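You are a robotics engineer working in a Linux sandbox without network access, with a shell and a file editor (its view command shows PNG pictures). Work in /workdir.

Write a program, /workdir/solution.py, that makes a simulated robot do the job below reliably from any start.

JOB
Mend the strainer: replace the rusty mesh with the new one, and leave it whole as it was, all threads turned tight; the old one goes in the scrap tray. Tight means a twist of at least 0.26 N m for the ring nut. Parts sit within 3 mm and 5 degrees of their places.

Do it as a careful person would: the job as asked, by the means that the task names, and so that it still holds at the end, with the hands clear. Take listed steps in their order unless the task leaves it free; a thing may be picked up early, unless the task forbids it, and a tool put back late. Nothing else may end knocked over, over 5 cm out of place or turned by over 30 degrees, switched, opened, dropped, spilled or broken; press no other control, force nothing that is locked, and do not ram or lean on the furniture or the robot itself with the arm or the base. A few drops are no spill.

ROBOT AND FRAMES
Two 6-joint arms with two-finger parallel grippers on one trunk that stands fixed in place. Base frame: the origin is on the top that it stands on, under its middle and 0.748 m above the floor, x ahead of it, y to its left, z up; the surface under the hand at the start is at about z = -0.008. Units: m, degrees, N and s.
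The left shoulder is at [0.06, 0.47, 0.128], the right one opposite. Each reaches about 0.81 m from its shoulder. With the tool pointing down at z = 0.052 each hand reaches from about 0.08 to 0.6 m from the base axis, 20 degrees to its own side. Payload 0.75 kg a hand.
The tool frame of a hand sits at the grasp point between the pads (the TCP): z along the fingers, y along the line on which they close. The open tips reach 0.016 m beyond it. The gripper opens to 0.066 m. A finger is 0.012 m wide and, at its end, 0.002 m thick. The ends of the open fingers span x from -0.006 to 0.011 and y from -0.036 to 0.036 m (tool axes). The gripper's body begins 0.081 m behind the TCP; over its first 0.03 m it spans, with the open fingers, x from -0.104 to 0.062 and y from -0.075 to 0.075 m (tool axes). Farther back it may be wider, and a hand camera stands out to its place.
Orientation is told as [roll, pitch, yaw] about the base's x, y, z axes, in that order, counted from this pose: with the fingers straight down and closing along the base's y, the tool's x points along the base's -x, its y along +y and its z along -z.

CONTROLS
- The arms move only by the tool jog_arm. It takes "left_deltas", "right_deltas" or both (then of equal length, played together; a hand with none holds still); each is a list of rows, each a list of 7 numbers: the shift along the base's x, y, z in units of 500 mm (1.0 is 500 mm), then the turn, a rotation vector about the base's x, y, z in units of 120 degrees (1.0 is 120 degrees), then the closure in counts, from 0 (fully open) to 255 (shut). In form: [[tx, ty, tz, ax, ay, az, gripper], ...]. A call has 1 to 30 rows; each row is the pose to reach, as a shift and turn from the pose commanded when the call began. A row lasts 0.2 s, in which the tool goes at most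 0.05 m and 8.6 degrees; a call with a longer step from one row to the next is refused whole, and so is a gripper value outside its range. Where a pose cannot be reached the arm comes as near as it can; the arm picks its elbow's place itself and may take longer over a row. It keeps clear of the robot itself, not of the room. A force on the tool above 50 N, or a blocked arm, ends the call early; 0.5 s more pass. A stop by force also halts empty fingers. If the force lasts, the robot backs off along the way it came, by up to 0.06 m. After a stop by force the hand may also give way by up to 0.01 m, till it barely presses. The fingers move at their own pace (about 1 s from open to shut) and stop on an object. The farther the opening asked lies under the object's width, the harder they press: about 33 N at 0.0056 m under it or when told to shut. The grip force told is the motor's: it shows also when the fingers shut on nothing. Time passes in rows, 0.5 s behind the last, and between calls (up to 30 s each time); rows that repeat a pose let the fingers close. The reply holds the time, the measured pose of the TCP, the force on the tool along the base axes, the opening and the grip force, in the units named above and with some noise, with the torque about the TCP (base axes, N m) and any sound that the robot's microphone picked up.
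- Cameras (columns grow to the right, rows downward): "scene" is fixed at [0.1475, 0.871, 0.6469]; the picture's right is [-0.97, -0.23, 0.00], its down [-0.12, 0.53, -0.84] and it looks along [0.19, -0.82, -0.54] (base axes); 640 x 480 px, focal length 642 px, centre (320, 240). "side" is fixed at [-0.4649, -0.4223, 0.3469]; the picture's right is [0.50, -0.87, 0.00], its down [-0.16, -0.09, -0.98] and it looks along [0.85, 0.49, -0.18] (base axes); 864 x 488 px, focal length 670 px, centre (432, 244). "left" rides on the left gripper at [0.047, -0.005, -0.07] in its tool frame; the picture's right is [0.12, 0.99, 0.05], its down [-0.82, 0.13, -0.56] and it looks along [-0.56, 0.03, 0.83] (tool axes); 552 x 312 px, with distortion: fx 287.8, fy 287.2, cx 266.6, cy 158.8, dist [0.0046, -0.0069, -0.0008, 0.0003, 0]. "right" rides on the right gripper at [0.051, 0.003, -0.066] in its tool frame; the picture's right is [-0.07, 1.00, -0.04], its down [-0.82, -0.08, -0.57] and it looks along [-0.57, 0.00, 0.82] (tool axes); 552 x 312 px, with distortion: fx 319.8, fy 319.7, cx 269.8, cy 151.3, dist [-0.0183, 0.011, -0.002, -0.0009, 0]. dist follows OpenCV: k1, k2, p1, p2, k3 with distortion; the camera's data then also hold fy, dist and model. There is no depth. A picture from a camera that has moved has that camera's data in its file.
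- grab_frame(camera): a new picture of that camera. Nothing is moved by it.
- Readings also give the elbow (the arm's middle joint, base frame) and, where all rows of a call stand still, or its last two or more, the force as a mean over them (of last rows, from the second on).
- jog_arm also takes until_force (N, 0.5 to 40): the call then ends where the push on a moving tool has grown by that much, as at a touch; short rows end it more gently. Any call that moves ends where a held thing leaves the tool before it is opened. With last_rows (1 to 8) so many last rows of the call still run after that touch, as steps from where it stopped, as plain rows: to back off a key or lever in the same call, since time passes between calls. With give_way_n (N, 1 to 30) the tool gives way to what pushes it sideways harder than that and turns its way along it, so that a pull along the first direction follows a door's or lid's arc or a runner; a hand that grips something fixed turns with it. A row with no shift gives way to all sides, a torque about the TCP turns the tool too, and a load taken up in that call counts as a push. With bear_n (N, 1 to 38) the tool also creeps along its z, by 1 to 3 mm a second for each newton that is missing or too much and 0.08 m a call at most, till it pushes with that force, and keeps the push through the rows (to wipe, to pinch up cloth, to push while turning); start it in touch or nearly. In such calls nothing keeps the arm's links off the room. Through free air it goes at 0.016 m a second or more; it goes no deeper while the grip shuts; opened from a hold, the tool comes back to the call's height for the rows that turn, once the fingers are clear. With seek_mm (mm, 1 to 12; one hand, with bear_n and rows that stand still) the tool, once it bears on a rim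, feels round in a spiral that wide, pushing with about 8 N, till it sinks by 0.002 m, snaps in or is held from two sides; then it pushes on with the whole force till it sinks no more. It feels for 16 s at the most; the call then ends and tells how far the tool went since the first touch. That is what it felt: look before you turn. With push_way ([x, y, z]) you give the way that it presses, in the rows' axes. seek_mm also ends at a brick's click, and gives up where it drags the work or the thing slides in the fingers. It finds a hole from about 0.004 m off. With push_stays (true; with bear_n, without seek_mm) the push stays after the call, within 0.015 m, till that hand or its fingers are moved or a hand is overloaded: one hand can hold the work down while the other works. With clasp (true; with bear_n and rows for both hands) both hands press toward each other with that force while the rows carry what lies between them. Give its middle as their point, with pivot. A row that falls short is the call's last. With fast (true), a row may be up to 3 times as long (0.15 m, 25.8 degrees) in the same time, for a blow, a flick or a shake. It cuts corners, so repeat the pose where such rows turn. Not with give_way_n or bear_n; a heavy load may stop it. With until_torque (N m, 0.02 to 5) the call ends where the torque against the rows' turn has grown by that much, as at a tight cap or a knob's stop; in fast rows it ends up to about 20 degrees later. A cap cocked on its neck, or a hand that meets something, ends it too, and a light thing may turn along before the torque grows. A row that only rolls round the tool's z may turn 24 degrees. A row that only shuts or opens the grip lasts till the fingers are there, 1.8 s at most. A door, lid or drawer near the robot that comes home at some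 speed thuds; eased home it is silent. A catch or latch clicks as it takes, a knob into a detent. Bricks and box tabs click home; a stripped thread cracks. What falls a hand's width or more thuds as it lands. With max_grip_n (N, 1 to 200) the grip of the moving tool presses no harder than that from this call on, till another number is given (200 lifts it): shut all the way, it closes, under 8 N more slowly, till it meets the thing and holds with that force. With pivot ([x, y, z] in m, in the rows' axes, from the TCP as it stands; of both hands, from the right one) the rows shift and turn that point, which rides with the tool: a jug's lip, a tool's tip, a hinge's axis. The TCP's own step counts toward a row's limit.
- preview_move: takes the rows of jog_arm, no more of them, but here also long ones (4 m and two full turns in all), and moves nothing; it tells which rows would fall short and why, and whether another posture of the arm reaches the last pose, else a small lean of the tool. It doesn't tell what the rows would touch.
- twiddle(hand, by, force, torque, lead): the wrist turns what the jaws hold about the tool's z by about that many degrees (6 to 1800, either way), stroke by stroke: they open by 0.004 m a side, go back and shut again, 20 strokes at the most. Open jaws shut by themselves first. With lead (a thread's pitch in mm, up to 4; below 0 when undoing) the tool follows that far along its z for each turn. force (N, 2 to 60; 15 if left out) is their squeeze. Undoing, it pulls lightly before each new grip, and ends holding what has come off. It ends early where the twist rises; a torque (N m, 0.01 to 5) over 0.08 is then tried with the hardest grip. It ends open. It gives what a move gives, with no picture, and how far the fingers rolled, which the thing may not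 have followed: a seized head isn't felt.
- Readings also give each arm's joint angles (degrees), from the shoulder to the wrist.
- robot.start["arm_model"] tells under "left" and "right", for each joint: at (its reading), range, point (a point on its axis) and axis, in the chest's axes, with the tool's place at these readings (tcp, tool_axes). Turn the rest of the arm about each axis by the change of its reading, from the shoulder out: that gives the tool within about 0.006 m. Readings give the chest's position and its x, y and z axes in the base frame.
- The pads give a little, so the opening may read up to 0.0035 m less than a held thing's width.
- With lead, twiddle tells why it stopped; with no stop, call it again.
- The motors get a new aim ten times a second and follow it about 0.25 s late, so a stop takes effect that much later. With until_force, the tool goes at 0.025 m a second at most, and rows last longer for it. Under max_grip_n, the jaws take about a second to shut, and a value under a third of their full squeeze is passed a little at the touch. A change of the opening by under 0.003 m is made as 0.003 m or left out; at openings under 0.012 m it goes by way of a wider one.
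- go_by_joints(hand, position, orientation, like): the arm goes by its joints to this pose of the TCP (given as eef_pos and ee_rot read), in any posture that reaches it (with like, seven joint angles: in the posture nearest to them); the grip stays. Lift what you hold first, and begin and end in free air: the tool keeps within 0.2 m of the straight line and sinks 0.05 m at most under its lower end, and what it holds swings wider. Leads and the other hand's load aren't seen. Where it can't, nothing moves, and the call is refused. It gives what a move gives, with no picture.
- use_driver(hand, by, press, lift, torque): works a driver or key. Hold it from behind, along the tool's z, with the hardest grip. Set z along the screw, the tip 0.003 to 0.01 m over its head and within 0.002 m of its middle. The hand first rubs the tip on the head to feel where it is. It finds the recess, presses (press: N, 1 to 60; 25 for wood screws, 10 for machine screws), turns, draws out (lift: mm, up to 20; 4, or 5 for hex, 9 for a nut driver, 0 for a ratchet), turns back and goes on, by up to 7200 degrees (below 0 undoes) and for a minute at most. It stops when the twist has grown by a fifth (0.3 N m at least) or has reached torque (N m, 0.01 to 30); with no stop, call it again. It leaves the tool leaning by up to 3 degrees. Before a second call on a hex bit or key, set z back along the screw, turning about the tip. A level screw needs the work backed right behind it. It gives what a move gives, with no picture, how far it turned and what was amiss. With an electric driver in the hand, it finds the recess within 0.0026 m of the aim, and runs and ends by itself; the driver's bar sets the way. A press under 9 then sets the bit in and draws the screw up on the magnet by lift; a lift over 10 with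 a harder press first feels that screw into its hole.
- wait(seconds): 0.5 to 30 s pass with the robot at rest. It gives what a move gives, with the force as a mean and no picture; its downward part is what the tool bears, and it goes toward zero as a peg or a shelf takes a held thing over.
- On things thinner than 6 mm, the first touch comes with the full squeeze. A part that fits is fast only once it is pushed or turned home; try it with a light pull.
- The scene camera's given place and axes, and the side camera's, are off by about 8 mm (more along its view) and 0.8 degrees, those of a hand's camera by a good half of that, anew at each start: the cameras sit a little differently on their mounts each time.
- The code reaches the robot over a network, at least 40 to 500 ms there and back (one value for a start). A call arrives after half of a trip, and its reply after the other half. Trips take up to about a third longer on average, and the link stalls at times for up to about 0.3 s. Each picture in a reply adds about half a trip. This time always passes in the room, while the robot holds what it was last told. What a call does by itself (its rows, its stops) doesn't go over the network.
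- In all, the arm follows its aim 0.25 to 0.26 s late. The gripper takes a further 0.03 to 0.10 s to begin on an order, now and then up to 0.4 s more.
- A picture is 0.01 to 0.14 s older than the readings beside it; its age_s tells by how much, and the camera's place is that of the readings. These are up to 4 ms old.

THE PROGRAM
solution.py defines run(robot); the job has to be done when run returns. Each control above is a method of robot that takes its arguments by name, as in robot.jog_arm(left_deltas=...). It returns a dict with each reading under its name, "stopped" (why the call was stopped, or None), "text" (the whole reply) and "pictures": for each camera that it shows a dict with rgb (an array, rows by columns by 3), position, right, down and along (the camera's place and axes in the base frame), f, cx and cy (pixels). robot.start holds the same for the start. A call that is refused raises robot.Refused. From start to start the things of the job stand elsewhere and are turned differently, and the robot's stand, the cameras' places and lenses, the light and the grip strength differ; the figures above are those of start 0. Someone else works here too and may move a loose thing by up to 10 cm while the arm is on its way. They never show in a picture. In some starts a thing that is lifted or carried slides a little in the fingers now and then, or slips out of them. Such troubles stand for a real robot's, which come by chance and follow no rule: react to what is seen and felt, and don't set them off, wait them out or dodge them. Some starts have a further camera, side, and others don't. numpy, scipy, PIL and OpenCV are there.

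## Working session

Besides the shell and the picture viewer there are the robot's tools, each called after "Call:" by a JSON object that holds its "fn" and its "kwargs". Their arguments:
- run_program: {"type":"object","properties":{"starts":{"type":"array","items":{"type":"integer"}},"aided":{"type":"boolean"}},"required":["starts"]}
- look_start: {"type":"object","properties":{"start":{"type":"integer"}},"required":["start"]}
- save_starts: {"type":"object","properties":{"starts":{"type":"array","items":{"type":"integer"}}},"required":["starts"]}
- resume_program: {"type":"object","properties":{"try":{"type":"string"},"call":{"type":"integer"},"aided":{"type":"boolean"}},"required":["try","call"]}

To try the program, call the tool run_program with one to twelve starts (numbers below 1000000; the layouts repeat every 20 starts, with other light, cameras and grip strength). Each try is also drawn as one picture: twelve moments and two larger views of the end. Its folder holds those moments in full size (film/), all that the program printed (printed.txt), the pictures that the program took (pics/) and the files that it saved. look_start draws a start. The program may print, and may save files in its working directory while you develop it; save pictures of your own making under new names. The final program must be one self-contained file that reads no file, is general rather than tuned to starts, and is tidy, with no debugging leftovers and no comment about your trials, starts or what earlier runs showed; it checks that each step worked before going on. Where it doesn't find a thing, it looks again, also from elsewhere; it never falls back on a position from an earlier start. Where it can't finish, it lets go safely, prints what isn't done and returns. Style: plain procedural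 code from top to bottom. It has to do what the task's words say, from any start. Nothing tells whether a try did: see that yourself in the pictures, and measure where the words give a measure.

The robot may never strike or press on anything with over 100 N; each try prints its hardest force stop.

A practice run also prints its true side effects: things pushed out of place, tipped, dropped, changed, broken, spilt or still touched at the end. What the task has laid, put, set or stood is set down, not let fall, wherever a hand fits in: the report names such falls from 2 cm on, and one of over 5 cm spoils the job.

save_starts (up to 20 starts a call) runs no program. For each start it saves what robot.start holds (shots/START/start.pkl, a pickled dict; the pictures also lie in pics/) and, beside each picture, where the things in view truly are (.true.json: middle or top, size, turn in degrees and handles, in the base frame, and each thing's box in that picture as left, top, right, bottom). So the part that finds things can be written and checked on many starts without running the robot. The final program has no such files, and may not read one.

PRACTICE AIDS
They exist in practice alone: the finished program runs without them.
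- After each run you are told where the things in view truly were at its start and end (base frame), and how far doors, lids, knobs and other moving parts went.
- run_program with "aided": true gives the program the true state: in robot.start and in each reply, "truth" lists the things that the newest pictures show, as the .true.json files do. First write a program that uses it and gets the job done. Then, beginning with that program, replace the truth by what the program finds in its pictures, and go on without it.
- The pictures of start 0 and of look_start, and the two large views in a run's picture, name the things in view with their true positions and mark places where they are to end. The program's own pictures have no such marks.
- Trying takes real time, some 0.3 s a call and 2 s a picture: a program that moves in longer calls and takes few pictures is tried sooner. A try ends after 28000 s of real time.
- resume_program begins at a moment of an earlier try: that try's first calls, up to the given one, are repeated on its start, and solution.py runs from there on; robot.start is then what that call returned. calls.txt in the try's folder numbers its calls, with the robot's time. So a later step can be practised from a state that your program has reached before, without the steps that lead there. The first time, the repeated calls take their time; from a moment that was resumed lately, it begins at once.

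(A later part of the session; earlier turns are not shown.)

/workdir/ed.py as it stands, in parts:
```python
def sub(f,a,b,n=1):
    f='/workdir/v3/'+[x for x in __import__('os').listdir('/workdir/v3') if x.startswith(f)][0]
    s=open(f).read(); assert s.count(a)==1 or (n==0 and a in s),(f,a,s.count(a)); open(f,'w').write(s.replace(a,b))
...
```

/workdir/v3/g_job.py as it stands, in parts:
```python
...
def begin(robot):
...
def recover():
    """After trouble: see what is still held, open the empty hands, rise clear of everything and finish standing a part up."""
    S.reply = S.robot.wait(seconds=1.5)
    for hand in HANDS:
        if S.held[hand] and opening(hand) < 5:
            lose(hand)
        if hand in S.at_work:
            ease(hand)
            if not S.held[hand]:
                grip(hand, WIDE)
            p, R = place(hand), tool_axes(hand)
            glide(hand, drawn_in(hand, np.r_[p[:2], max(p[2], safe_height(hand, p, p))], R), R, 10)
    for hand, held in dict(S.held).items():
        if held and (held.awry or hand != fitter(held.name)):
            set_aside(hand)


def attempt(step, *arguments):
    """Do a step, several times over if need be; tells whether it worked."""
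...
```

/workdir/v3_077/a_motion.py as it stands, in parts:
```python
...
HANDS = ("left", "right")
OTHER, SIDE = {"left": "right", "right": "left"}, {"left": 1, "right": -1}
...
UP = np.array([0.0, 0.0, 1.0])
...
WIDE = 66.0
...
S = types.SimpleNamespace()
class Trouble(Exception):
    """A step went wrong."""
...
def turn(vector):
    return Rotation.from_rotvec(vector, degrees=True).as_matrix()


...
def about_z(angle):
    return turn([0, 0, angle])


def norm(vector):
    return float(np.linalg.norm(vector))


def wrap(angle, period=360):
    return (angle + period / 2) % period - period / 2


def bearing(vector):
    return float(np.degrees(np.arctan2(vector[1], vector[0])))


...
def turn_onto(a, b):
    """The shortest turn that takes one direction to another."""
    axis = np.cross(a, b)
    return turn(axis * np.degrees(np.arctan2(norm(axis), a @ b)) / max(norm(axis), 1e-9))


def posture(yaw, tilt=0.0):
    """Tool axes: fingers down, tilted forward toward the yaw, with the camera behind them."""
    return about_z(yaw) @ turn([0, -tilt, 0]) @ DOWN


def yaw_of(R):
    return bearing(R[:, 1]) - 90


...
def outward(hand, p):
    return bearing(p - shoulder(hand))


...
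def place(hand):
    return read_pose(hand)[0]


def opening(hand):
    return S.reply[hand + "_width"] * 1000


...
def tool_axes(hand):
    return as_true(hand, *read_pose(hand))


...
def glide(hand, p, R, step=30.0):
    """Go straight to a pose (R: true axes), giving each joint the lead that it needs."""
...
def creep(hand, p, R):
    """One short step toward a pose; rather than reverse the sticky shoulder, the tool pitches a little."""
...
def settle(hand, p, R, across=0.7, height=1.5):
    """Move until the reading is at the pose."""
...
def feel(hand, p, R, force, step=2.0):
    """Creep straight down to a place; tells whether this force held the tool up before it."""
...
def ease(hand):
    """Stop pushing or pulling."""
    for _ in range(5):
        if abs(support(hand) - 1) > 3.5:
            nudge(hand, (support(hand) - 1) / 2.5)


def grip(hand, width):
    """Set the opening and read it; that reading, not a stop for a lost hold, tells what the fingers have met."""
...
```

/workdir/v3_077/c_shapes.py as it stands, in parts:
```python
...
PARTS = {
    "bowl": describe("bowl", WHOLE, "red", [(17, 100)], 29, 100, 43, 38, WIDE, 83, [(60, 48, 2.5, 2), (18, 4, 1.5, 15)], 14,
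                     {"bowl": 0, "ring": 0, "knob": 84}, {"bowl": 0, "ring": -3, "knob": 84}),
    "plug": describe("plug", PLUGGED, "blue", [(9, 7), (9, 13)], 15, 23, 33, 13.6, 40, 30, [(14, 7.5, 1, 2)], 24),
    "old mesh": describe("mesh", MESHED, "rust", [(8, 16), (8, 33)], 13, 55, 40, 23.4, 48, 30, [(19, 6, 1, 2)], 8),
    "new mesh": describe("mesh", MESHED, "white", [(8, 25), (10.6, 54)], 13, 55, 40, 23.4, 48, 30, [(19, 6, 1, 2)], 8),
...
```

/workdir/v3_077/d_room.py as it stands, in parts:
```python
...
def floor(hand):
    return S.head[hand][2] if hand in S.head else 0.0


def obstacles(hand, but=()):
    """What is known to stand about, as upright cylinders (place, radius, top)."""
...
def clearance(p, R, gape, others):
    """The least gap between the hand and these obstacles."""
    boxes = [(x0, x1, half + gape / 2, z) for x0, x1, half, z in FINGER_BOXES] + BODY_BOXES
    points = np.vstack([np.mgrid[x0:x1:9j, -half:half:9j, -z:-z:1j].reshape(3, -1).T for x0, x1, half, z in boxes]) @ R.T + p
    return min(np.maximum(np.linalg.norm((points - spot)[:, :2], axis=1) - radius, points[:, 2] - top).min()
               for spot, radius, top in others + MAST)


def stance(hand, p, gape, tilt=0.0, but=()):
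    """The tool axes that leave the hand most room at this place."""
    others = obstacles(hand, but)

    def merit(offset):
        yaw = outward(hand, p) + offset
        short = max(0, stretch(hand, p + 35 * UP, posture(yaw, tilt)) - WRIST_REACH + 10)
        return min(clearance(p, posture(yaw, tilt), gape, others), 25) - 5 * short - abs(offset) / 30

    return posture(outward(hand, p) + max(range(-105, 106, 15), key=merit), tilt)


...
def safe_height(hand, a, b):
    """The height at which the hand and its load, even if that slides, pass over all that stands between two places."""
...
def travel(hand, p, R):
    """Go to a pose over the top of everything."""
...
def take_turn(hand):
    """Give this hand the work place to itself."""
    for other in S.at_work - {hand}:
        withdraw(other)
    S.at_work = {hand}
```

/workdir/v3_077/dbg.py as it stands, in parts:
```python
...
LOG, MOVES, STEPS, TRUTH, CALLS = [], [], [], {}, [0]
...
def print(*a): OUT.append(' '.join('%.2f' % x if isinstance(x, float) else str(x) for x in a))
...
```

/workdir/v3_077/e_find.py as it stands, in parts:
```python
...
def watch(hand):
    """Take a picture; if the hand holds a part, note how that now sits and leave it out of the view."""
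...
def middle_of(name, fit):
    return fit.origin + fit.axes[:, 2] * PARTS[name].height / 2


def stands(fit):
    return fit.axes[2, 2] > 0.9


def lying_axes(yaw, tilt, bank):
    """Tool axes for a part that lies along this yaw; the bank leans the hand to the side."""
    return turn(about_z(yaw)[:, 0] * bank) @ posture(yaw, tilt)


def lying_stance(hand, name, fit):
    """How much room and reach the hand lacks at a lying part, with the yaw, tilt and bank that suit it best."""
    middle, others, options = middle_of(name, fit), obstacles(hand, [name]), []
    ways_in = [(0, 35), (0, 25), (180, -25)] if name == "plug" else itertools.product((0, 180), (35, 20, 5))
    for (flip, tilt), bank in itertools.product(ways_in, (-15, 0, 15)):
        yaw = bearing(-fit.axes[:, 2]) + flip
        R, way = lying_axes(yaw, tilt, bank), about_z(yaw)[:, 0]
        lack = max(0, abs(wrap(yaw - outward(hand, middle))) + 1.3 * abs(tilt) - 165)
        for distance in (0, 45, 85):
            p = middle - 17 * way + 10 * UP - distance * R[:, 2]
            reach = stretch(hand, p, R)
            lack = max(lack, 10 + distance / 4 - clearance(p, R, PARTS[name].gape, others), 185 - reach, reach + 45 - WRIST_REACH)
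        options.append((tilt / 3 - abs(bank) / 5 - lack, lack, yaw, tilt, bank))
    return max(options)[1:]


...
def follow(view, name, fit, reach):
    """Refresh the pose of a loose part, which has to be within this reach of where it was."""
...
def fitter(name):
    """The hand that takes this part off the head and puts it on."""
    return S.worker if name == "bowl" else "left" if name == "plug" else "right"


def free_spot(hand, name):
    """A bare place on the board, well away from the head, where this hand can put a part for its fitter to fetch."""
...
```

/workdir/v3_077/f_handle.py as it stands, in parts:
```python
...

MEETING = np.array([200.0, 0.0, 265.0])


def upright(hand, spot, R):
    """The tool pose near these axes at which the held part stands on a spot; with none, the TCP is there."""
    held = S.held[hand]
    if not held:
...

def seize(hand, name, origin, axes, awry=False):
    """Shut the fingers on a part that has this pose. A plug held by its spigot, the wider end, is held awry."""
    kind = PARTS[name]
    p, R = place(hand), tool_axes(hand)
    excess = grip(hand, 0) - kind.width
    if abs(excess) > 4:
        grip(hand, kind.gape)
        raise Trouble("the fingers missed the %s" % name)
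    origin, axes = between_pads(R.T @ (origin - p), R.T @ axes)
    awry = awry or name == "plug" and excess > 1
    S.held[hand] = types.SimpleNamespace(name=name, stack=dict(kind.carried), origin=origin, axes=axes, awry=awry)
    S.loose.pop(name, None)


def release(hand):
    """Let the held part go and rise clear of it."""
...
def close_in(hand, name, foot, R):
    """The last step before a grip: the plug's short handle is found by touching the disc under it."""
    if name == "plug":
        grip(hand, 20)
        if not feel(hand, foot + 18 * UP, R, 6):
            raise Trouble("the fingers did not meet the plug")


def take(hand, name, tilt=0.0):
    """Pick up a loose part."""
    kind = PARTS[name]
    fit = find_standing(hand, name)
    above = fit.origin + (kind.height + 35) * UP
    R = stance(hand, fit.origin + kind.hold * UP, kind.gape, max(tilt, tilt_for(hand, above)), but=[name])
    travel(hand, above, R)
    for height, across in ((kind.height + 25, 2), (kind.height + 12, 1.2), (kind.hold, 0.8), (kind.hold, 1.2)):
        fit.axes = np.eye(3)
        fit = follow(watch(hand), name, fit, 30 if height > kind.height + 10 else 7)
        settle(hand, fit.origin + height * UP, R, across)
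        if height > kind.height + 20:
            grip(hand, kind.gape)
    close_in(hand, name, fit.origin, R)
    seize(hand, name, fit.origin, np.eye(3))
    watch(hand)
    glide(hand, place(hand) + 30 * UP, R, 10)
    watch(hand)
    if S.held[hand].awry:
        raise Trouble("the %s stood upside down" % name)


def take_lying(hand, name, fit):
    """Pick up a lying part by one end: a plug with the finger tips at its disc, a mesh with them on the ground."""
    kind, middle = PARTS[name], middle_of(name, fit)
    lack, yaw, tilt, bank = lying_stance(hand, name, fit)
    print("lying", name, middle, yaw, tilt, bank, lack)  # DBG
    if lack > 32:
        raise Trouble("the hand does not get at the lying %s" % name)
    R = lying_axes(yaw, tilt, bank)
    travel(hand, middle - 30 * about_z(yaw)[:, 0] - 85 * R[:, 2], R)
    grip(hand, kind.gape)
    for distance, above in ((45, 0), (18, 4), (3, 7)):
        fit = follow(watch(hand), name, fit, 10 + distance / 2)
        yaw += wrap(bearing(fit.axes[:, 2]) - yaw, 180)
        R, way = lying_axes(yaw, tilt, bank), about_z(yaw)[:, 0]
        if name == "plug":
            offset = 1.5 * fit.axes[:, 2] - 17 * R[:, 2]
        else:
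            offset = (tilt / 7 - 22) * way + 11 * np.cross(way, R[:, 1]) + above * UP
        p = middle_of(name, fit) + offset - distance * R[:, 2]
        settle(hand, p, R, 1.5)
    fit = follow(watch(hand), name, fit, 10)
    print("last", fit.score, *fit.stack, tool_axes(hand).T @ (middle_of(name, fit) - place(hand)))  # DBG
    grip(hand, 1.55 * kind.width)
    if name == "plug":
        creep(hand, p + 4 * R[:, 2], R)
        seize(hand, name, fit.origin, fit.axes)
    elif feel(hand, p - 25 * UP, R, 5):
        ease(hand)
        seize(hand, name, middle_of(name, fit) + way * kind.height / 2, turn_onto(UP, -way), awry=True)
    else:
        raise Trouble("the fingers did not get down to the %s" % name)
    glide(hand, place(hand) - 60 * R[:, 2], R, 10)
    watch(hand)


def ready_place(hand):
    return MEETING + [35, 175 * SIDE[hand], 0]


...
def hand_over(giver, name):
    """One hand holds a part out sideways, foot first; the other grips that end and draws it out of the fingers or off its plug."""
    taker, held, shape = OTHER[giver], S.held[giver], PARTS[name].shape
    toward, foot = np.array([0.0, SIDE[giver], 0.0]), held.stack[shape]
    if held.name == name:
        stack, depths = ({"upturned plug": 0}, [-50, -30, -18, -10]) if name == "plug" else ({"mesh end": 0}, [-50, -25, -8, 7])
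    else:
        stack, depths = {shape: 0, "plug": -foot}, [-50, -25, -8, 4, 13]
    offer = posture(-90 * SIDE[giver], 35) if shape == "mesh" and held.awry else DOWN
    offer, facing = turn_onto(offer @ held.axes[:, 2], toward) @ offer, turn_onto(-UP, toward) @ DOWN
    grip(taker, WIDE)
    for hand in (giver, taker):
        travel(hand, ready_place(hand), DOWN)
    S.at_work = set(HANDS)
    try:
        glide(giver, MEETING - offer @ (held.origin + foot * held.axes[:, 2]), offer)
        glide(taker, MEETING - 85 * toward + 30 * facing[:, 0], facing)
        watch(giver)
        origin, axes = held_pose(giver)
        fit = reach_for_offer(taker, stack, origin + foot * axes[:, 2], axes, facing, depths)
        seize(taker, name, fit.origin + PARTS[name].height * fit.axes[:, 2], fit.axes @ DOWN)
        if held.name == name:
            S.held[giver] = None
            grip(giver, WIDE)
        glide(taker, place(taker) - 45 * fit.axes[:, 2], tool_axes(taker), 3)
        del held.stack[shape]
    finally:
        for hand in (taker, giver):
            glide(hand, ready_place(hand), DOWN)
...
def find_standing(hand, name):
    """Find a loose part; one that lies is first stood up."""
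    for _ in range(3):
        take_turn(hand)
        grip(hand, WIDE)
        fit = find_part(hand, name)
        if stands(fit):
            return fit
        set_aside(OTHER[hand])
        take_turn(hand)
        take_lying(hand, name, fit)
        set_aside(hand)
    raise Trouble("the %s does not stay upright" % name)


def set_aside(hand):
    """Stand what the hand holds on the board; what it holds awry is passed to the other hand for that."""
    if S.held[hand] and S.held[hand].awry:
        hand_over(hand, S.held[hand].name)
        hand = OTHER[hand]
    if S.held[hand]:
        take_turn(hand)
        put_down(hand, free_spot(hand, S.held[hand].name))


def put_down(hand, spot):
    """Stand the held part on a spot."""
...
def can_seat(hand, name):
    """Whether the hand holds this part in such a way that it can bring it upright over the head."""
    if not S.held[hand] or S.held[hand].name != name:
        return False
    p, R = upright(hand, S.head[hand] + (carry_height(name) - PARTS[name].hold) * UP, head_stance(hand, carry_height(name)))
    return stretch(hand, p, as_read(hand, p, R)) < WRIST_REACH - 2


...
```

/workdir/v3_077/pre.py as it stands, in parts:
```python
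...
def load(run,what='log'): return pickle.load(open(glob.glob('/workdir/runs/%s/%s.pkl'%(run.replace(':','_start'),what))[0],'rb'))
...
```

View /tmp/m.png

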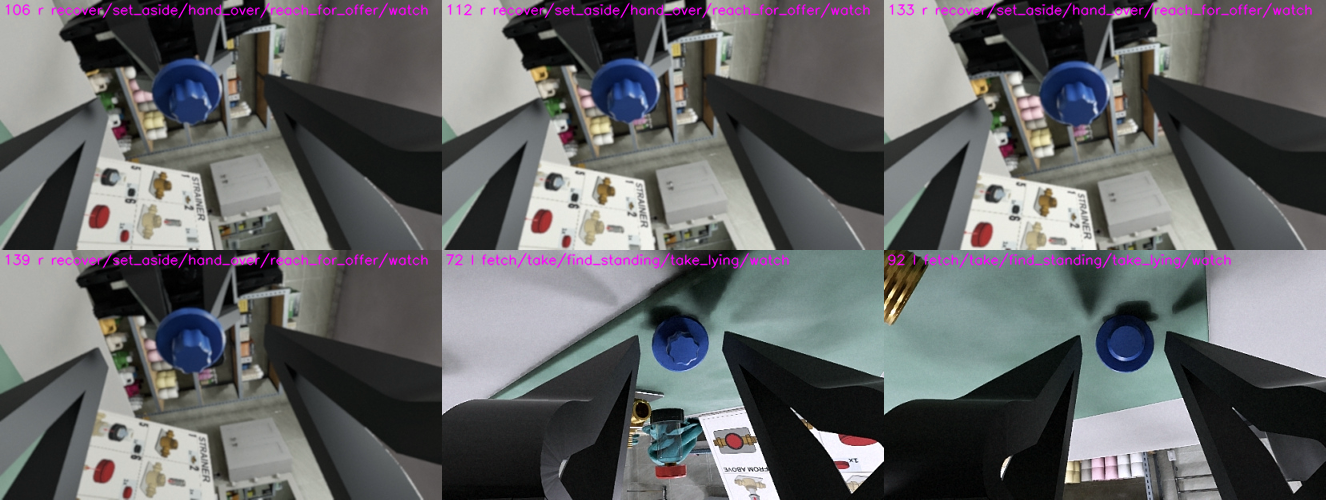

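```bash
cd /workdir && grep -n "awry" v3/*.py; python3 - <<'E'
from ed import *
sub('d_','''def stance(hand, p, gape, tilt=0.0, but=()):
    """The tool axes that leave the hand most room at this place."""
''','''def stance(hand, p, gape, tilt=0.0, but=(), aside=0):
    """The tool axes that leave the hand most room at this place, if possible turned so far aside from the arm."""
''')
sub('d_','''- 5 * short - abs(offset) / 30''','''- 5 * short - abs(abs(offset) - aside) / 30''')
sub('e_','''    ways_in = [(0, 35), (0, 25), (180, -25)] if name == "plug" else itertools.product((0, 180), (35, 20, 5))
    for (flip, tilt), bank in itertools.product(ways_in, (-15, 0, 15)):
''','''    for flip, tilt, bank in itertools.product((0, 180), (35, 20, 5), (-15, 0, 15)):
''')
sub('e_','''            p = middle - 17 * way + 10 * UP - distance * R[:, 2]
''','''            p = middle - (0 if name == "plug" else 17) * way + 10 * UP - distance * R[:, 2]
''')
sub('e_','''        options.append((tilt / 3 - abs(bank) / 5 - lack, lack, yaw, tilt, bank))
''','''        end_on = -tilt if name == "plug" and flip else tilt
        options.append((end_on / 3 - abs(bank) / 5 - lack, lack, yaw, tilt, bank))
''')
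sub('f_','''MEETING = np.array([200.0, 0.0, 265.0])
''','''MEETING = np.array([200.0, 0.0, 265.0])
DISC_WIDTH = 27.0

# How a part is held: fit to go on the head, so that the other hand has to take it over, or across the plug's disc.
PROPER, AWRY, ACROSS = range(3)
''')
sub('f_','''def seize(hand, name, origin, axes, awry=False):''','''def seize(hand, name, origin, axes, grasp=PROPER):''')
sub('f_','''    excess = grip(hand, 0) - kind.width
''','''    excess = grip(hand, 0) - (DISC_WIDTH if grasp == ACROSS else kind.width)
''')
sub('f_','''    awry = awry or name == "plug" and excess > 1
    S.held[hand] = types.SimpleNamespace(name=name, stack=dict(kind.carried), origin=origin, axes=axes, awry=awry)
''','''    grasp = AWRY if name == "plug" and grasp == PROPER and excess > 1 else grasp
    S.held[hand] = types.SimpleNamespace(name=name, stack=dict(kind.carried), origin=origin, axes=axes, grasp=grasp)
''')
sub('f_','''    if S.held[hand].awry:
        raise''','''    if S.held[hand].grasp == AWRY:
        raise''')
s=open('v3/f_handle.py').read()
a=s.index('def take_lying('); b=s.index('def ready_place(')
s=s[:a]+'''def take_lying(hand, name, fit):
    """Pick up a lying part with the finger tips on the ground: a mesh by one end, a plug across its disc."""
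    middle = middle_of(name, fit)
    lack, yaw, tilt, bank = lying_stance(hand, name, fit)
    print("lying", hand, name, middle, yaw, tilt, bank, lack)  # DBG
    if lack > 32:
        raise Trouble("the hand does not get at the lying %s" % name)
    R, ahead = lying_axes(yaw, tilt, bank), 0 if name == "plug" else tilt / 7 - 22
    travel(hand, middle - 30 * about_z(yaw)[:, 0] - 85 * R[:, 2], R)
    grip(hand, 48)
    for distance, above in ((45, 0), (18, 4), (3, 7)):
        fit = follow(watch(hand), name, fit, 10 + distance / 2)
        yaw += wrap(bearing(fit.axes[:, 2]) - yaw, 180)
        R, way = lying_axes(yaw, tilt, bank), about_z(yaw)[:, 0]
        p = middle_of(name, fit) + ahead * way + 11 * np.cross(way, R[:, 1]) + above * UP - distance * R[:, 2]
        settle(hand, p, R, 1.5)
    fit = follow(watch(hand), name, fit, 10)
    print("last", fit.score, *fit.stack, tool_axes(hand).T @ (middle_of(name, fit) - place(hand)), tool_axes(hand).T @ fit.axes[:, 2] * 100)  # DBG
    grip(hand, 36)
    if not feel(hand, p - 25 * UP, R, 5):
        raise Trouble("the fingers did not get down to the %s" % name)
    ease(hand)
    if name == "plug":
        seize(hand, name, fit.origin, fit.axes, ACROSS)
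        S.held[hand].stack = fit.stack
    else:
        seize(hand, name, middle_of(name, fit) + way * PARTS[name].height / 2, turn_onto(UP, -way), AWRY)
    glide(hand, place(hand) - 60 * R[:, 2], R, 10)
    watch(hand)


'''+s[b:]
open('v3/f_handle.py','w').write(s)
sub('f_','''({"upturned plug": 0}, [-50, -30, -18, -10])''','''({"upturned plug": 0}, [-50, -30, -20, -15])''')
sub('f_','''if shape == "mesh" and held.awry else''','''if shape == "mesh" and held.grasp == AWRY else''')
sub('f_','''        seize(taker, name, fit.origin + PARTS''','''        if name == "plug":
            grip(taker, 21)
            creep(taker, place(taker) + 6 * fit.axes[:, 2], tool_axes(taker))
        seize(taker, name, fit.origin + PARTS''')
sub('f_','''    """Find a loose part; one that lies is first stood up."""
''','''    """Find a loose part; one that lies is first stood up, by the other hand if only that gets at it."""
''')
sub('f_','''        take_turn(hand)
        take_lying(hand, name, fit)
        set_aside(hand)
''','''        picker = min((hand, OTHER[hand]), key=lambda one: max(lying_stance(one, name, fit)[0], 20))
        take_turn(picker)
        take_lying(picker, name, fit if picker == hand else find_part(picker, name))
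        set_aside(picker)
''')
sub('f_','''    if S.held[hand] and S.held[hand].awry:
''','''    if S.held[hand] and S.held[hand].grasp == AWRY:
''')
sub('f_','''        put_down(hand, free_spot(hand, S.held[hand].name))
''','''        spot = free_spot(hand, S.held[hand].name)
        if S.held[hand].grasp == ACROSS:
            tip_up(hand, spot)
        else:
            put_down(hand, spot)


def tip_up(hand, spot):
    """Set down a plug that is held across its disc as near upright as the hand can tilt; it rocks the rest of the way."""
    tilt = np.clip(bearing(-S.held[hand].axes[::-2, 2]), -33, 37)
    R = stance(hand, spot + 17 * UP, WIDE, tilt, aside=75)
    print("tip", bearing(-S.held[hand].axes[::-2, 2]), opening(hand), S.held[hand].origin, spot, yaw_of(R), clearance(spot + 17 * UP, R, WIDE, obstacles(hand)))  # DBG
    travel(hand, spot + 35 * UP, R)
    if not feel(hand, spot, R, 6):
        raise Trouble("the plug found no footing")
    S.last_seen["plug"] = spot
    release(hand)
''')
sub('f_','''    if not S.held[hand] or S.held[hand].name != name:
''','''    if not S.held[hand] or S.held[hand].name != name or S.held[hand].grasp != PROPER:
''')
sub('g_','''(held.awry or hand''','''(held.grasp != PROPER or hand''')
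E
cat > xp/drops.py <<'E'

def _T(name):
    t = TRUTH.get({'plug': 'swirl plug', 'bowl': 'strainer bowl', 'old mesh': 'rusty mesh'}.get(name, name))
    return t and (np.array(t['centre']) * 1000, t['tilt'])
_find_part = find_part
def find_part(hand, name):
    f = _find_part(hand, name); print('FOUND', hand, name, middle_of(name, f), stands(f), _T(name)); return f
def drop(name, height):
    hand = fitter(name)
    take_turn(hand)
    for _ in range(300):
        p = S.head[hand] + [RNG.uniform(-90, 60), SIDE[hand] * RNG.uniform(-20, 220), 0]
        if p[0] > 170 and all(norm((p - q)[:2]) > r + 75 for q, r, _ in obstacles(hand)): break
    p[2] = max(p[2] + height, safe_height(hand, p, p) - 10)
    travel(hand, p, posture(outward(hand, p) + RNG.uniform(-90, 90), RNG.uniform(10, 35)))
    print('DROP', name, place(hand)); grip(hand, 60); grip(hand, 0); S.troubled = True
def fetch(name):
    hand = fitter(name); take_turn(hand)
    if not can_seat(hand, name):
        set_aside(hand); take(hand, name)
    print('GOT', name, _T(name), opening(hand), S.reply['t'])
def cycles(name, n):
    for i in range(n):
        if S.reply['t'] > 950: return
        drop(name, RNG.uniform(60, 120))
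        if not attempt(fetch, name): print('Not done', name, _T(name)); return False
    return True
def _run(robot):
    global RNG
    begin(robot)
    RNG = np.random.default_rng(int(abs(np.array(robot.start['left_joint angles'] + robot.start['right_joint angles']) @ np.arange(14) * 100)) % 100003)
    for s in (survey, open_up, draw_plug, free_old_mesh, scrap):
        if not attempt(s): return
    cycles('plug', 8)
E
python3 mk3.py extra=xp/drops.py; grep -n "awry" v3/*.py; cat v3/pre.py
```

```text
v3/f_handle.py:17:def seize(hand, name, origin, axes, awry=False):
v3/f_handle.py:18:    """Shut the fingers on a part that has this pose. A plug held by its spigot, the wider end, is held awry."""
v3/f_handle.py:26:    awry = awry or name == "plug" and excess > 1
v3/f_handle.py:27:    S.held[hand] = types.SimpleNamespace(name=name, stack=dict(kind.carried), origin=origin, axes=axes, awry=awry)
v3/f_handle.py:67:    if S.held[hand].awry:
v3/f_handle.py:99:        seize(hand, name, middle_of(name, fit) + way * kind.height / 2, turn_onto(UP, -way), awry=True)
v3/f_handle.py:144:    offer = posture(-90 * SIDE[giver], 35) if shape == "mesh" and held.awry else DOWN
v3/f_handle.py:185:    """Stand what the hand holds on the board; what it holds awry is passed to the other hand for that."""
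v3/f_handle.py:186:    if S.held[hand] and S.held[hand].awry:
v3/g_job.py:371:        if held and (held.awry or hand != fitter(held.name)):
v3/f_handle.py:22:    """Shut the fingers on a part that has this pose. A plug held by its spigot, the wider end, is held awry."""
v3/f_handle.py:189:    """Stand what the hand holds on the board; what it holds awry is passed to the other hand for that."""
import sys,glob,json,pickle,copy,os
sys.path.insert(0,'/workdir')
for _f in sorted(glob.glob('/workdir/v3/[a-z]_*.py')): exec(compile(open(_f).read(),_f,'exec'))
from mont import mont
np.set_printoptions(suppress=True,linewidth=200,precision=1)
def load(run,what='log'): return pickle.load(open(glob.glob('/workdir/runs/%s/%s.pkl'%(run.replace(':','_start'),what))[0],'rb'))
def picture(l):
    p=dict(l['picture'])
    if p['rgb'].ndim<3: p['rgb']=cv2.imdecode(p['rgb'],1)
    return p
def restore(l):
    vars(S).update(copy.deepcopy(l['state'])); S.reply=l['reply']; return make_view(l['hand'],picture(l),l['width'])
def big(rgb,s): return cv2.resize(rgb,None,fx=s,fy=s,interpolation=cv2.INTER_CUBIC)
def draw(im,uv,col,s,r=1):
    for u in np.reshape(uv,(-1,2)):
        if np.isfinite(u).all() and abs(u).max()<3000: cv2.circle(im,tuple(np.round(((u+.5)*s-.5)*8).astype(int)),int(8*r),col,-1,cv2.LINE_AA,3)
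def label(im,t,y=14): cv2.putText(im,str(t),(3,y),0,.45,(255,0,255),1,cv2.LINE_AA); return im
def shown(l,s=1,fits=True):
    v=restore(l); im=big(v.picture['rgb'],s); best={}
    for f in l.get('fits',[]) if fits else []:
        k=tuple(f['stack'])
        if k not in best or f['score']>best[k]['score']: best[k]=f
    for j,(f,c) in enumerate(zip(best.values(),((0,255,0),(0,255,255),(255,255,0),(255,0,0)))):
        v.eye,v.axes=f['eye'],f['cam']; draw(im,outline(v,f['stack'],f['origin'],f['axes'])[1],c,s,.8); label(im,'%s %.2f'%('+'.join(f['stack']),f['score']),30+14*j)
    return im
```

```bash
cd /workdir && cat > /tmp/mc.py <<'E'
exec(open('/workdir/v3/pre.py').read())
rng=np.random.default_rng(0); res=[]
for d in sorted(glob.glob('/workdir/runs/070_start*'))[:10]:
    try: l=pickle.load(open(d+'/steps.pkl','rb'))[6]
    except Exception: continue
    vars(S).update(l['state']); S.reply=l['reply']
    for i in range(25):
        a,b=S.head['left'],np.array([210,329,0]); u=rng.uniform(0,1)
        p=a+u*(b-a)+np.r_[rng.normal(0,70,2),0]; p[2]=floor('left')+2
        if any(norm((p-q)[:2])<r+14 for q,r,_ in obstacles('left')): continue
        fit=types.SimpleNamespace(origin=p,axes=about_z(rng.uniform(0,360))@turn([0,54,0]))
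        L=[lying_stance(h,'plug',fit) for h in HANDS]; k=min((0,1),key=lambda j:max(L[j][0],20))
        res.append((L[k][0],k,L[k][2],abs(wrap(L[k][1]-bearing(-fit.axes[:,2])))>90,norm((p-a)[:2])))
r=np.array(res); print(len(r),'lack>32',(r[:,0]>32).mean(),'>20',(r[:,0]>20).mean(),'>10',(r[:,0]>10).mean(),'right',r[:,1].mean())
for f in (0,1):
    for t in (35,20,5): print(f,t,((r[:,3]==f)&(r[:,2]==t)).mean().round(2))
print(r[r[:,0]>20])
E
python3 /tmp/mc.py
```

```text
204 lack>32 0.03431372549019608 >20 0.1323529411764706 >10 0.25980392156862747 right 0.06372549019607843
0 35 0.42
0 20 0.2
0 5 0.16
1 35 0.01
1 20 0.09
1 5 0.13
[[ 24.9   0.   35.    0.  173.9]
 [ 34.2   0.   35.    0.   93.9]
 [ 26.9   0.   35.    0.   92.3]
 [ 27.3   1.   20.    1.   84. ]
 [ 27.7   0.   20.    0.  132.8]
 [ 22.7   1.   35.    0.   59.2]
 [ 36.7   1.    5.    1.  102. ]
 [ 34.5   1.   35.    0.  162.8]
 [ 23.3   0.   20.    1.  189.6]
 [ 24.5   1.   20.    1.   65. ]
 [ 36.3   0.   35.    0.  193.1]
 [ 37.5   0.   35.    0.  103. ]
 [ 26.5   0.   20.    1.   46.3]
 [ 28.    1.   35.    0.   63. ]
 [ 20.1   0.   35.    0.  127.5]
 [ 23.    1.   35.    1.  161.5]
 [ 21.6   0.   20.    1.  163.5]
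 [ 30.6   0.   35.    0.   78.5]
 [ 31.2   0.   35.    0.   48.2]
 [ 21.2   0.   20.    0.  393.7]
 [ 20.3   0.   35.    0.  188.7]
 [ 31.    1.   35.    0.   48.6]
 [ 38.9   1.   35.    0.  156.8]
 [ 21.1   0.   20.    0.  218.7]
 [ 27.1   0.   20.    0.   96.1]
 [ 37.1   0.   35.    0.  204. ]
 [ 30.1   0.   20.    0.  108.9]]
```

Call:
{"fn": "run_program", "kwargs": {"starts": [514,323,331,334,338,401,402,405], "aided": true}}

```text
start 514: the program ran to its end; ended at 1056 s after 789 calls; force stops 0; side effects: wf swirl is still touched; picture: runs/078_start514/film.png
truly, at the start (base frame, m): new mesh middle [0.189, -0.121, 0.029], turned -48.0 degrees; swirl plug middle [0.288, -0.043, 0.105], turned -100.0 degrees; strainer bowl middle [0.288, -0.043, 0.099], turned -100.0 degrees; ring nut middle [0.288, -0.043, 0.058], turned -100.0 degrees; drain knob middle [0.288, -0.043, 0.143], turned -100.0 degrees; rusty mesh middle [0.288, -0.043, 0.075], turned -100.0 degrees; scrap top [0.384, -0.211, 0.005], turned 159.0 degrees; scrap tray middle [0.384, -0.211, 0.012], turned 159.0 degrees; folded teal t-shirt middle [0.566, -0.491, 0.028], turned 87.0 degrees; folded teal t-shirt middle [0.565, -0.485, 0.007], turned 86.0 degrees; linen tray middle [0.566, -0.488, -0.001], turned 87.0 degrees; teal t-shirt middle [0.619, -0.209, 0.025], its own corners (two of the hem, then the upper outer ends) [[0.698, -0.209, -0.005], [0.626, -0.213, -0.005], [0.576, -0.108, -0.006], [0.669, -0.289, -0.006]], the middle of its top edge [0.537, -0.182, -0.002], 20% lying open; strainer leaflet middle [0.657, 0.209, 0.126], turned -94.0 degrees; strainer head middle [0.288, -0.043, 0.031], turned -100.0 degrees; strainer board middle [0.343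, -0.019, -0.003], turned -93.0 degrees
truly, at the end (base frame, m): new mesh middle [0.19, -0.124, 0.029], turned -48.0 degrees; swirl plug middle [0.247, 0.052, 0.041], turned -2.0 degrees; strainer bowl middle [0.249, -0.206, 0.049], turned -49.0 degrees; ring nut middle [0.249, -0.205, 0.011], turned 0.0 degrees; drain knob middle [0.249, -0.206, 0.093], turned -49.0 degrees; rusty mesh middle [0.386, -0.213, 0.033], turned 52.0 degrees; scrap top [0.385, -0.214, 0.005], turned 159.0 degrees; strainer head middle [0.281, -0.054, 0.031], turned -93.0 degrees; strainer board middle [0.344, -0.022, -0.003], turned -93.0 degrees; scrap tray middle [0.385, -0.214, 0.012], turned 159.0 degrees; sock airer foot middle [0.263, -0.015, -0.246], turned -48.0 degrees; sock airer board middle [0.253, -0.014, -0.26], turned -93.0 degrees; sock peg middle [0.153, -0.184, -0.234], turned -93.0 degrees; sock airer arm middle [0.24, 0.299, -0.251], turned -93.0 degrees; sock airer arm middle [0.18, 0.302, -0.251], turned -93.0 degrees; sock peg middle [0.15, -0.234, -0.234], turned -93.0 degrees
Trouble: the fingers did not meet the plug.
Trouble: the fingers did not meet the plug.
Trouble: the fingers did not meet the plug.
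Trouble: the plug stood upside down.
Trouble: the fingers missed the plug. steps 8 t 1055.8 L 145 M 636

start 323: the program ran to its end; ended at 924 s after 537 calls; force stops 0; side effects: wf swirl is still touched; picture: runs/078_start323/film.png
truly, at the start (base frame, m): new mesh middle [0.17, 0.067, 0.029], turned 51.0 degrees; swirl plug middle [0.259, 0.061, 0.105], turned -91.0 degrees; strainer bowl middle [0.259, 0.061, 0.099], turned -91.0 degrees; ring nut middle [0.259, 0.061, 0.057], turned -91.0 degrees; drain knob middle [0.259, 0.061, 0.142], turned -91.0 degrees; rusty mesh middle [0.259, 0.061, 0.075], turned -91.0 degrees; scrap top [0.374, -0.094, 0.005], turned -16.0 degrees; strainer head middle [0.259, 0.061, 0.031], turned -91.0 degrees; scrap tray middle [0.374, -0.094, 0.012], turned -16.0 degrees; strainer board middle [0.316, 0.061, -0.003], turned -85.0 degrees; strainer leaflet middle [0.59, 0.322, 0.126], turned -78.0 degrees; teal t-shirt middle [0.617, -0.088, 0.025], its own corners (two of the hem, then the upper outer ends) [[0.696, -0.076, -0.006], [0.625, -0.091, -0.006], [0.56, 0.006, -0.006], [0.679, -0.16, -0.006]], the middle of its top edge [0.532, -0.072, -0.002], 20% lying open
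truly, at the end (base frame, m): new mesh middle [0.17, 0.067, 0.029], turned 51.0 degrees; swirl plug middle [0.184, 0.277, 0.044], turned -149.0 degrees; strainer bowl middle [0.259, 0.21, 0.049], turned -37.0 degrees; ring nut middle [0.259, 0.21, 0.011], turned 22.0 degrees; drain knob middle [0.259, 0.21, 0.092], turned -37.0 degrees; rusty mesh middle [0.373, -0.09, 0.033], turned 136.0 degrees; scrap top [0.374, -0.094, 0.005], turned -16.0 degrees; strainer head middle [0.259, 0.064, 0.031], turned -92.0 degrees; strainer board middle [0.317, 0.061, -0.003], turned -85.0 degrees; scrap tray middle [0.374, -0.094, 0.012], turned -16.0 degrees; strainer leaflet middle [0.59, 0.322, 0.126], turned -78.0 degrees
 steps 13 t 923.3 L 124 M 405

start 331: the program ran to its end; ended at 1098 s after 766 calls; force stops 0; side effects: wf swirl is still touched; picture: runs/078_start331/film.png
truly, at the start (base frame, m): new mesh middle [0.111, -0.169, 0.03], turned 177.0 degrees; swirl plug middle [0.207, -0.016, 0.106], turned -88.0 degrees; strainer bowl middle [0.207, -0.016, 0.1], turned -88.0 degrees; ring nut middle [0.207, -0.016, 0.058], turned -88.0 degrees; drain knob middle [0.207, -0.016, 0.143], turned -88.0 degrees; rusty mesh middle [0.207, -0.016, 0.076], turned -88.0 degrees; scrap top [0.28, -0.202, 0.006], turned 89.0 degrees; strainer head middle [0.207, -0.016, 0.032], turned -88.0 degrees; scrap tray middle [0.28, -0.202, 0.013], turned 89.0 degrees; strainer board middle [0.258, -0.019, -0.002], turned -101.0 degrees; teal t-shirt middle [0.506, -0.245, 0.026], its own corners (two of the hem, then the upper outer ends) [[0.585, -0.256, -0.005], [0.512, -0.25, -0.005], [0.477, -0.139, -0.005], [0.545, -0.331, -0.005]], the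 middle of its top edge [0.428, -0.207, -0.001], 20% lying open; strainer leaflet middle [0.591, 0.085, 0.127], turned -102.0 degrees; folded teal t-shirt middle [0.415, -0.517, 0.029], turned 80.0 degrees; folded teal t-shirt middle [0.415, -0.511, 0.008], turned 78.0 degrees; linen tray middle [0.416, -0.514, 0.0], turned 79.0 degrees
truly, at the end (base frame, m): new mesh middle [0.111, -0.17, 0.03], turned 177.0 degrees; swirl plug middle [0.312, -0.006, 0.04], turned -17.0 degrees; strainer bowl middle [0.324, -0.06, 0.05], turned -53.0 degrees; ring nut middle [0.324, -0.061, 0.012], turned -7.0 degrees; drain knob middle [0.324, -0.06, 0.093], turned -41.0 degrees; rusty mesh middle [0.284, -0.205, 0.034], turned 149.0 degrees; scrap top [0.28, -0.203, 0.006], turned 89.0 degrees; strainer board middle [0.258, -0.02, -0.002], turned -101.0 degrees; strainer head middle [0.205, -0.024, 0.032], turned -87.0 degrees; scrap tray middle [0.28, -0.203, 0.013], turned 89.0 degrees; strainer leaflet middle [0.591, 0.085, 0.127], turned -102.0 degrees; teal t-shirt middle [0.506, -0.245, 0.026], its own corners (two of the hem, then the upper outer ends) [[0.585, -0.256, -0.005], [0.512, -0.25, -0.005], [0.477, -0.139, -0.005], [0.545, -0.331, -0.005]], the middle of its top edge [0.428, -0.207, -0.001], 20% lying open; folded teal t-shirt middle [0.415, -0.517, 0.029], turned 80.0 degrees; folded teal t-shirt middle [0.415, -0.511, 0.008], turned 78.0 degrees; linen tray middle [0.416, -0.514, 0.0], turned 79.0 degrees
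Trouble: the plug stood upside down.
Trouble: the fingers missed the plug.
Trouble: the plug stood upside down. steps 8 t 1097.9 L 166 M 594

start 334: the program ran to its end; ended at 1584 s after 517 calls; force stops 0; side effects: none; picture: runs/078_start334/film.png
truly, at the start (base frame, m): new mesh middle [0.189, -0.121, 0.029], turned -48.0 degrees; swirl plug middle [0.288, -0.043, 0.105], turned -100.0 degrees; strainer bowl middle [0.288, -0.043, 0.099], turned -100.0 degrees; ring nut middle [0.288, -0.043, 0.058], turned -100.0 degrees; drain knob middle [0.288, -0.043, 0.143], turned -100.0 degrees; rusty mesh middle [0.288, -0.043, 0.075], turned -100.0 degrees; scrap top [0.384, -0.211, 0.005], turned 159.0 degrees; strainer head middle [0.288, -0.043, 0.031], turned -100.0 degrees; scrap tray middle [0.384, -0.211, 0.012], turned 159.0 degrees; strainer board middle [0.343, -0.019, -0.003], turned -93.0 degrees; teal t-shirt middle [0.619, -0.209, 0.025], its own corners (two of the hem, then the upper outer ends) [[0.698, -0.209, -0.005], [0.626, -0.213, -0.005], [0.576, -0.108, -0.006], [0.669, -0.289, -0.006]], the middle of its top edge [0.537, -0.182, -0.002], 20% lying open; folded teal t-shirt middle [0.566, -0.491, 0.028], turned 87.0 degrees; folded teal t-shirt middle [0.565, -0.485, 0.007], turned 86.0 degrees; linen tray middle [0.566, -0.488, -0.001], turned 87.0 degrees; strainer leaflet middle [0.657, 0.209, 0.126], turned -94.0 degrees
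truly, at the end (base frame, m): new mesh middle [0.188, -0.121, 0.029], turned -48.0 degrees; swirl plug middle [0.086, 0.038, 0.005], turned 25.0 degrees; strainer bowl middle [0.247, -0.195, 0.049], turned 26.0 degrees; ring nut middle [0.247, -0.195, 0.011], turned 69.0 degrees; drain knob middle [0.247, -0.195, 0.093], turned 26.0 degrees; rusty mesh middle [0.383, -0.206, 0.033], turned 47.0 degrees; scrap top [0.384, -0.211, 0.005], turned 159.0 degrees; scrap tray middle [0.384, -0.211, 0.012], turned 159.0 degrees; strainer head middle [0.278, -0.049, 0.031], turned -86.0 degrees; strainer board middle [0.342, -0.02, -0.003], turned -93.0 degrees; folded teal t-shirt middle [0.566, -0.491, 0.028], turned 87.0 degrees
Trouble: the plug is nowhere to be seen.
Trouble: the plug is nowhere to be seen.
Trouble: the plug is nowhere to be seen.
Trouble: the plug is nowhere to be seen.
Trouble: the plug is nowhere to be seen.
Trouble: the plug is nowhere to be seen.
Not done plug (array([86., 38.,  5.]), 122) steps 6 t 1583.9 L 168 M 343

start 338: the program ran to its end; ended at 1980 s after 683 calls; force stops 0; side effects: none; picture: runs/078_start338/film.png
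truly, at the start (base frame, m): new mesh middle [0.184, -0.182, 0.028], turned -75.0 degrees; swirl plug middle [0.217, 0.047, 0.104], turned -85.0 degrees; strainer bowl middle [0.217, 0.047, 0.098], turned -85.0 degrees; ring nut middle [0.217, 0.047, 0.057], turned -85.0 degrees; drain knob middle [0.217, 0.047, 0.141], turned -85.0 degrees; rusty mesh middle [0.217, 0.047, 0.074], turned -85.0 degrees; scrap top [0.336, -0.107, 0.004], turned -130.0 degrees; scrap tray middle [0.336, -0.107, 0.011], turned -130.0 degrees; strainer head middle [0.217, 0.047, 0.03], turned -85.0 degrees; strainer board middle [0.273, 0.041, -0.004], turned -87.0 degrees; teal t-shirt middle [0.568, -0.12, 0.024], its own corners (two of the hem, then the upper outer ends) [[0.646, -0.112, -0.006], [0.575, -0.123, -0.007], [0.514, -0.024, -0.007], [0.626, -0.194, -0.007]], the middle of its top edge [0.483, -0.101, -0.003], 20% lying open; strainer leaflet middle [0.544, 0.291, 0.125], turned -86.0 degrees; folded teal t-shirt middle [0.544, -0.405, 0.027], turned 93.0 degrees; folded teal t-shirt middle [0.542, -0.4, 0.006], turned 92.0 degrees; linen tray middle [0.543, -0.402, -0.002], turned 93.0 degrees
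truly, at the end (base frame, m): new mesh middle [0.184, -0.181, 0.028], turned -75.0 degrees; swirl plug middle [0.053, 0.03, 0.003], turned -75.0 degrees; strainer bowl middle [0.216, 0.207, 0.048], turned -122.0 degrees; ring nut middle [0.217, 0.207, 0.01], turned -78.0 degrees; drain knob middle [0.216, 0.207, 0.091], turned -113.0 degrees; rusty mesh middle [0.339, -0.102, 0.032], turned 139.0 degrees; scrap top [0.336, -0.106, 0.004], turned -130.0 degrees; strainer head middle [0.219, 0.053, 0.03], turned -82.0 degrees; strainer board middle [0.273, 0.042, -0.004], turned -87.0 degrees; scrap tray middle [0.336, -0.106, 0.011], turned -130.0 degrees; strainer leaflet middle [0.544, 0.291, 0.125], turned -86.0 degrees; folded teal t-shirt middle [0.544, -0.405, 0.027], turned 93.0 degrees; folded teal t-shirt middle [0.542, -0.4, 0.006], turned 92.0 degrees; linen tray middle [0.543, -0.402, -0.002], turned 93.0 degrees
Trouble: the plug is nowhere to be seen.
Trouble: the plug is nowhere to be seen.
Trouble: the plug is nowhere to be seen.
Trouble: the plug is nowhere to be seen.
Trouble: the fingers did not get down to the plug.
Trouble: the plug is nowhere to be seen.
Not done plug (array([53., 30.,  3.]), 0) steps 7 t 1978.9 L 188 M 488

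start 401: the program ran to its end; ended at 969 s after 687 calls; force stops 0; side effects: wf swirl is still touched; picture: runs/078_start401/film.png
truly, at the start (base frame, m): new mesh middle [0.253, -0.095, 0.035], turned 156.0 degrees; swirl plug middle [0.211, 0.106, 0.112], turned -94.0 degrees; strainer bowl middle [0.211, 0.106, 0.105], turned -94.0 degrees; ring nut middle [0.211, 0.106, 0.064], turned -94.0 degrees; drain knob middle [0.211, 0.106, 0.149], turned -94.0 degrees; rusty mesh middle [0.211, 0.106, 0.081], turned -94.0 degrees; scrap top [0.361, -0.063, 0.012], turned 101.0 degrees; strainer leaflet middle [0.529, 0.331, 0.132], turned -85.0 degrees; scrap tray middle [0.361, -0.063, 0.019], turned 101.0 degrees; strainer head middle [0.211, 0.106, 0.038], turned -94.0 degrees; strainer board middle [0.282, 0.099, 0.004], turned -79.0 degrees; teal t-shirt middle [0.598, -0.015, 0.032], its own corners (two of the hem, then the upper outer ends) [[0.674, 0.005, 0.001], [0.605, -0.017, 0.001], [0.53, 0.072, 0.001], [0.667, -0.08, 0.001]], the middle of its top edge [0.511, -0.009, 0.005], 20% lying open
truly, at the end (base frame, m): new mesh middle [0.253, -0.095, 0.035], turned 156.0 degrees; swirl plug middle [0.284, 0.143, 0.052], turned 29.0 degrees; strainer bowl middle [0.231, 0.274, 0.055], turned -140.0 degrees; ring nut middle [0.231, 0.273, 0.017], turned -92.0 degrees; drain knob middle [0.231, 0.274, 0.099], turned -140.0 degrees; rusty mesh middle [0.356, -0.052, 0.039], turned 147.0 degrees; scrap top [0.36, -0.063, 0.012], turned 101.0 degrees; strainer board middle [0.282, 0.1, 0.004], turned -79.0 degrees; strainer head middle [0.217, 0.112, 0.038], turned -87.0 degrees; scrap tray middle [0.36, -0.063, 0.019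], turned 101.0 degrees; strainer leaflet middle [0.529, 0.331, 0.132], turned -85.0 degrees; teal t-shirt middle [0.598, -0.015, 0.032], its own corners (two of the hem, then the upper outer ends) [[0.674, 0.005, 0.001], [0.605, -0.017, 0.001], [0.53, 0.072, 0.001], [0.667, -0.08, 0.001]], the middle of its top edge [0.511, -0.009, 0.005], 20% lying open
Trouble: the plug stood upside down.
Trouble: the plug is not where it was.
Trouble: the plug stood upside down.
Trouble: the fingers missed the plug. steps 8 t 969.3 L 154 M 526

start 402: the program ran to its end; ended at 1126 s after 742 calls; force stops 0; side effects: wf swirl is still touched; picture: runs/078_start402/film.png
truly, at the start (base frame, m): new mesh middle [0.145, 0.042, 0.03], turned 1.0 degrees; swirl plug middle [0.199, -0.047, 0.106], turned -109.0 degrees; strainer bowl middle [0.199, -0.047, 0.1], turned -109.0 degrees; ring nut middle [0.199, -0.047, 0.059], turned -109.0 degrees; drain knob middle [0.199, -0.047, 0.143], turned -109.0 degrees; rusty mesh middle [0.199, -0.047, 0.076], turned -109.0 degrees; scrap top [0.24, -0.184, 0.006], turned 173.0 degrees; scrap tray middle [0.24, -0.184, 0.013], turned 173.0 degrees; strainer head middle [0.199, -0.047, 0.032], turned -109.0 degrees; strainer board middle [0.263, -0.032, -0.002], turned -100.0 degrees; teal t-shirt middle [0.516, -0.253, 0.026], its own corners (two of the hem, then the upper outer ends) [[0.595, -0.262, -0.004], [0.522, -0.258, -0.004], [0.484, -0.148, -0.005], [0.556, -0.338, -0.005]], the middle of its top edge [0.437, -0.216, -0.001], 20% lying open; strainer leaflet middle [0.582, 0.11, 0.127], turned -103.0 degrees; folded teal t-shirt middle [0.43, -0.526, 0.029], turned 81.0 degrees
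truly, at the end (base frame, m): new mesh middle [0.145, 0.041, 0.03], turned 1.0 degrees; swirl plug middle [0.269, 0.028, 0.039], turned 153.0 degrees; strainer bowl middle [0.311, -0.021, 0.05], turned -27.0 degrees; ring nut middle [0.312, -0.02, 0.012], turned 20.0 degrees; drain knob middle [0.311, -0.021, 0.093], turned -27.0 degrees; rusty mesh middle [0.239, -0.178, 0.034], turned 66.0 degrees; scrap top [0.24, -0.185, 0.006], turned 173.0 degrees; strainer board middle [0.263, -0.032, -0.002], turned -100.0 degrees; strainer head middle [0.19, -0.055, 0.032], turned -103.0 degrees; scrap tray middle [0.24, -0.185, 0.013], turned 173.0 degrees; strainer leaflet middle [0.582, 0.11, 0.127], turned -103.0 degrees; sock airer board middle [0.175, -0.016, -0.259], turned -100.0 degrees; folded teal t-shirt middle [0.43, -0.526, 0.029], turned 81.0 degrees; teal t-shirt middle [0.516, -0.253, 0.026], its own corners (two of the hem, then the upper outer ends) [[0.595, -0.262, -0.004], [0.522, -0.258, -0.004], [0.484, -0.148, -0.005], [0.556, -0.338, -0.005]], the middle of its top edge [0.437, -0.216, -0.001], 20% lying open; folded teal t-shirt middle [0.43, -0.52, 0.008], turned 79.0 degrees; linen tray middle [0.431, -0.523, 0.0], turned 80.0 degrees
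Trouble: the plug is not where it was.
Trouble: the plug stood upside down.
Trouble: the fingers missed the plug.
Trouble: the fingers missed the plug.
Trouble: the plug stood upside down. steps 8 t 1126.0 L 164 M 570

start 405: the program ran to its end; ended at 674 s after 339 calls; force stops 0; side effects: none; picture: runs/078_start405/film.png
truly, at the start (base frame, m): new mesh middle [0.122, -0.185, 0.028], turned 155.0 degrees; swirl plug middle [0.2, 0.042, 0.105], turned -102.0 degrees; strainer bowl middle [0.2, 0.042, 0.098], turned -102.0 degrees; ring nut middle [0.2, 0.042, 0.057], turned -102.0 degrees; drain knob middle [0.2, 0.042, 0.142], turned -102.0 degrees; rusty mesh middle [0.2, 0.042, 0.074], turned -102.0 degrees; scrap top [0.28, -0.145, 0.005], turned 17.0 degrees; scrap tray middle [0.28, -0.145, 0.012], turned 17.0 degrees; strainer head middle [0.2, 0.042, 0.031], turned -102.0 degrees; strainer board middle [0.263, 0.028, -0.003], turned -102.0 degrees; teal t-shirt middle [0.506, -0.204, 0.025], its own corners (two of the hem, then the upper outer ends) [[0.585, -0.216, -0.006], [0.512, -0.209, -0.006], [0.479, -0.097, -0.006], [0.543, -0.291, -0.006]], the middle of its top edge [0.429, -0.163, -0.002], 20% lying open; strainer leaflet middle [0.584, 0.165, 0.125], turned -106.0 degrees; folded teal t-shirt middle [0.41, -0.473, 0.028], turned 78.0 degrees; folded teal t-shirt middle [0.409, -0.468, 0.007], turned 77.0 degrees; linen tray middle [0.41, -0.47, -0.001], turned 78.0 degrees
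truly, at the end (base frame, m): new mesh middle [0.122, -0.185, 0.028], turned 155.0 degrees; swirl plug middle [0.015, 0.066, 0.005], turned -9.0 degrees; strainer bowl middle [0.214, 0.197, 0.048], turned -137.0 degrees; ring nut middle [0.214, 0.197, 0.01], turned -84.0 degrees; drain knob middle [0.214, 0.197, 0.092], turned -137.0 degrees; rusty mesh middle [0.279, -0.137, 0.032], turned 148.0 degrees; scrap top [0.28, -0.144, 0.005], turned 17.0 degrees; strainer head middle [0.197, 0.046, 0.031], turned -104.0 degrees; strainer board middle [0.263, 0.028, -0.003], turned -102.0 degrees; scrap tray middle [0.28, -0.144, 0.012], turned 17.0 degrees; folded teal t-shirt middle [0.41, -0.473, 0.028], turned 78.0 degrees; folded teal t-shirt middle [0.409, -0.468, 0.007], turned 77.0 degrees; linen tray middle [0.41, -0.47, -0.001], turned 78.0 degrees; sock airer hub middle [0.14, 0.234, -0.257], turned -102.0 degrees; sock airer foot middle [0.185, 0.045, -0.246], turned -57.0 degrees; teal t-shirt middle [0.506, -0.204, 0.025], its own corners (two of the hem, then the upper outer ends) [[0.585, -0.216, -0.006], [0.512, -0.209, -0.006], [0.479, -0.097, -0.006], [0.543, -0.291, -0.006]], the middle of its top edge [0.429, -0.163, -0.002], 20% lying open
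Trouble: the hand does not get at the lying plug.
Trouble: the hand does not get at the lying plug.
Trouble: the hand does not get at the lying plug.
Trouble: the hand does not get at the lying plug.
Trouble: the hand does not get at the lying plug.
Trouble: the hand does not get at the lying plug.
Not done plug (array([15., 66.,  5.]), 51) steps 6 t 673.3 L 80 M 253
```

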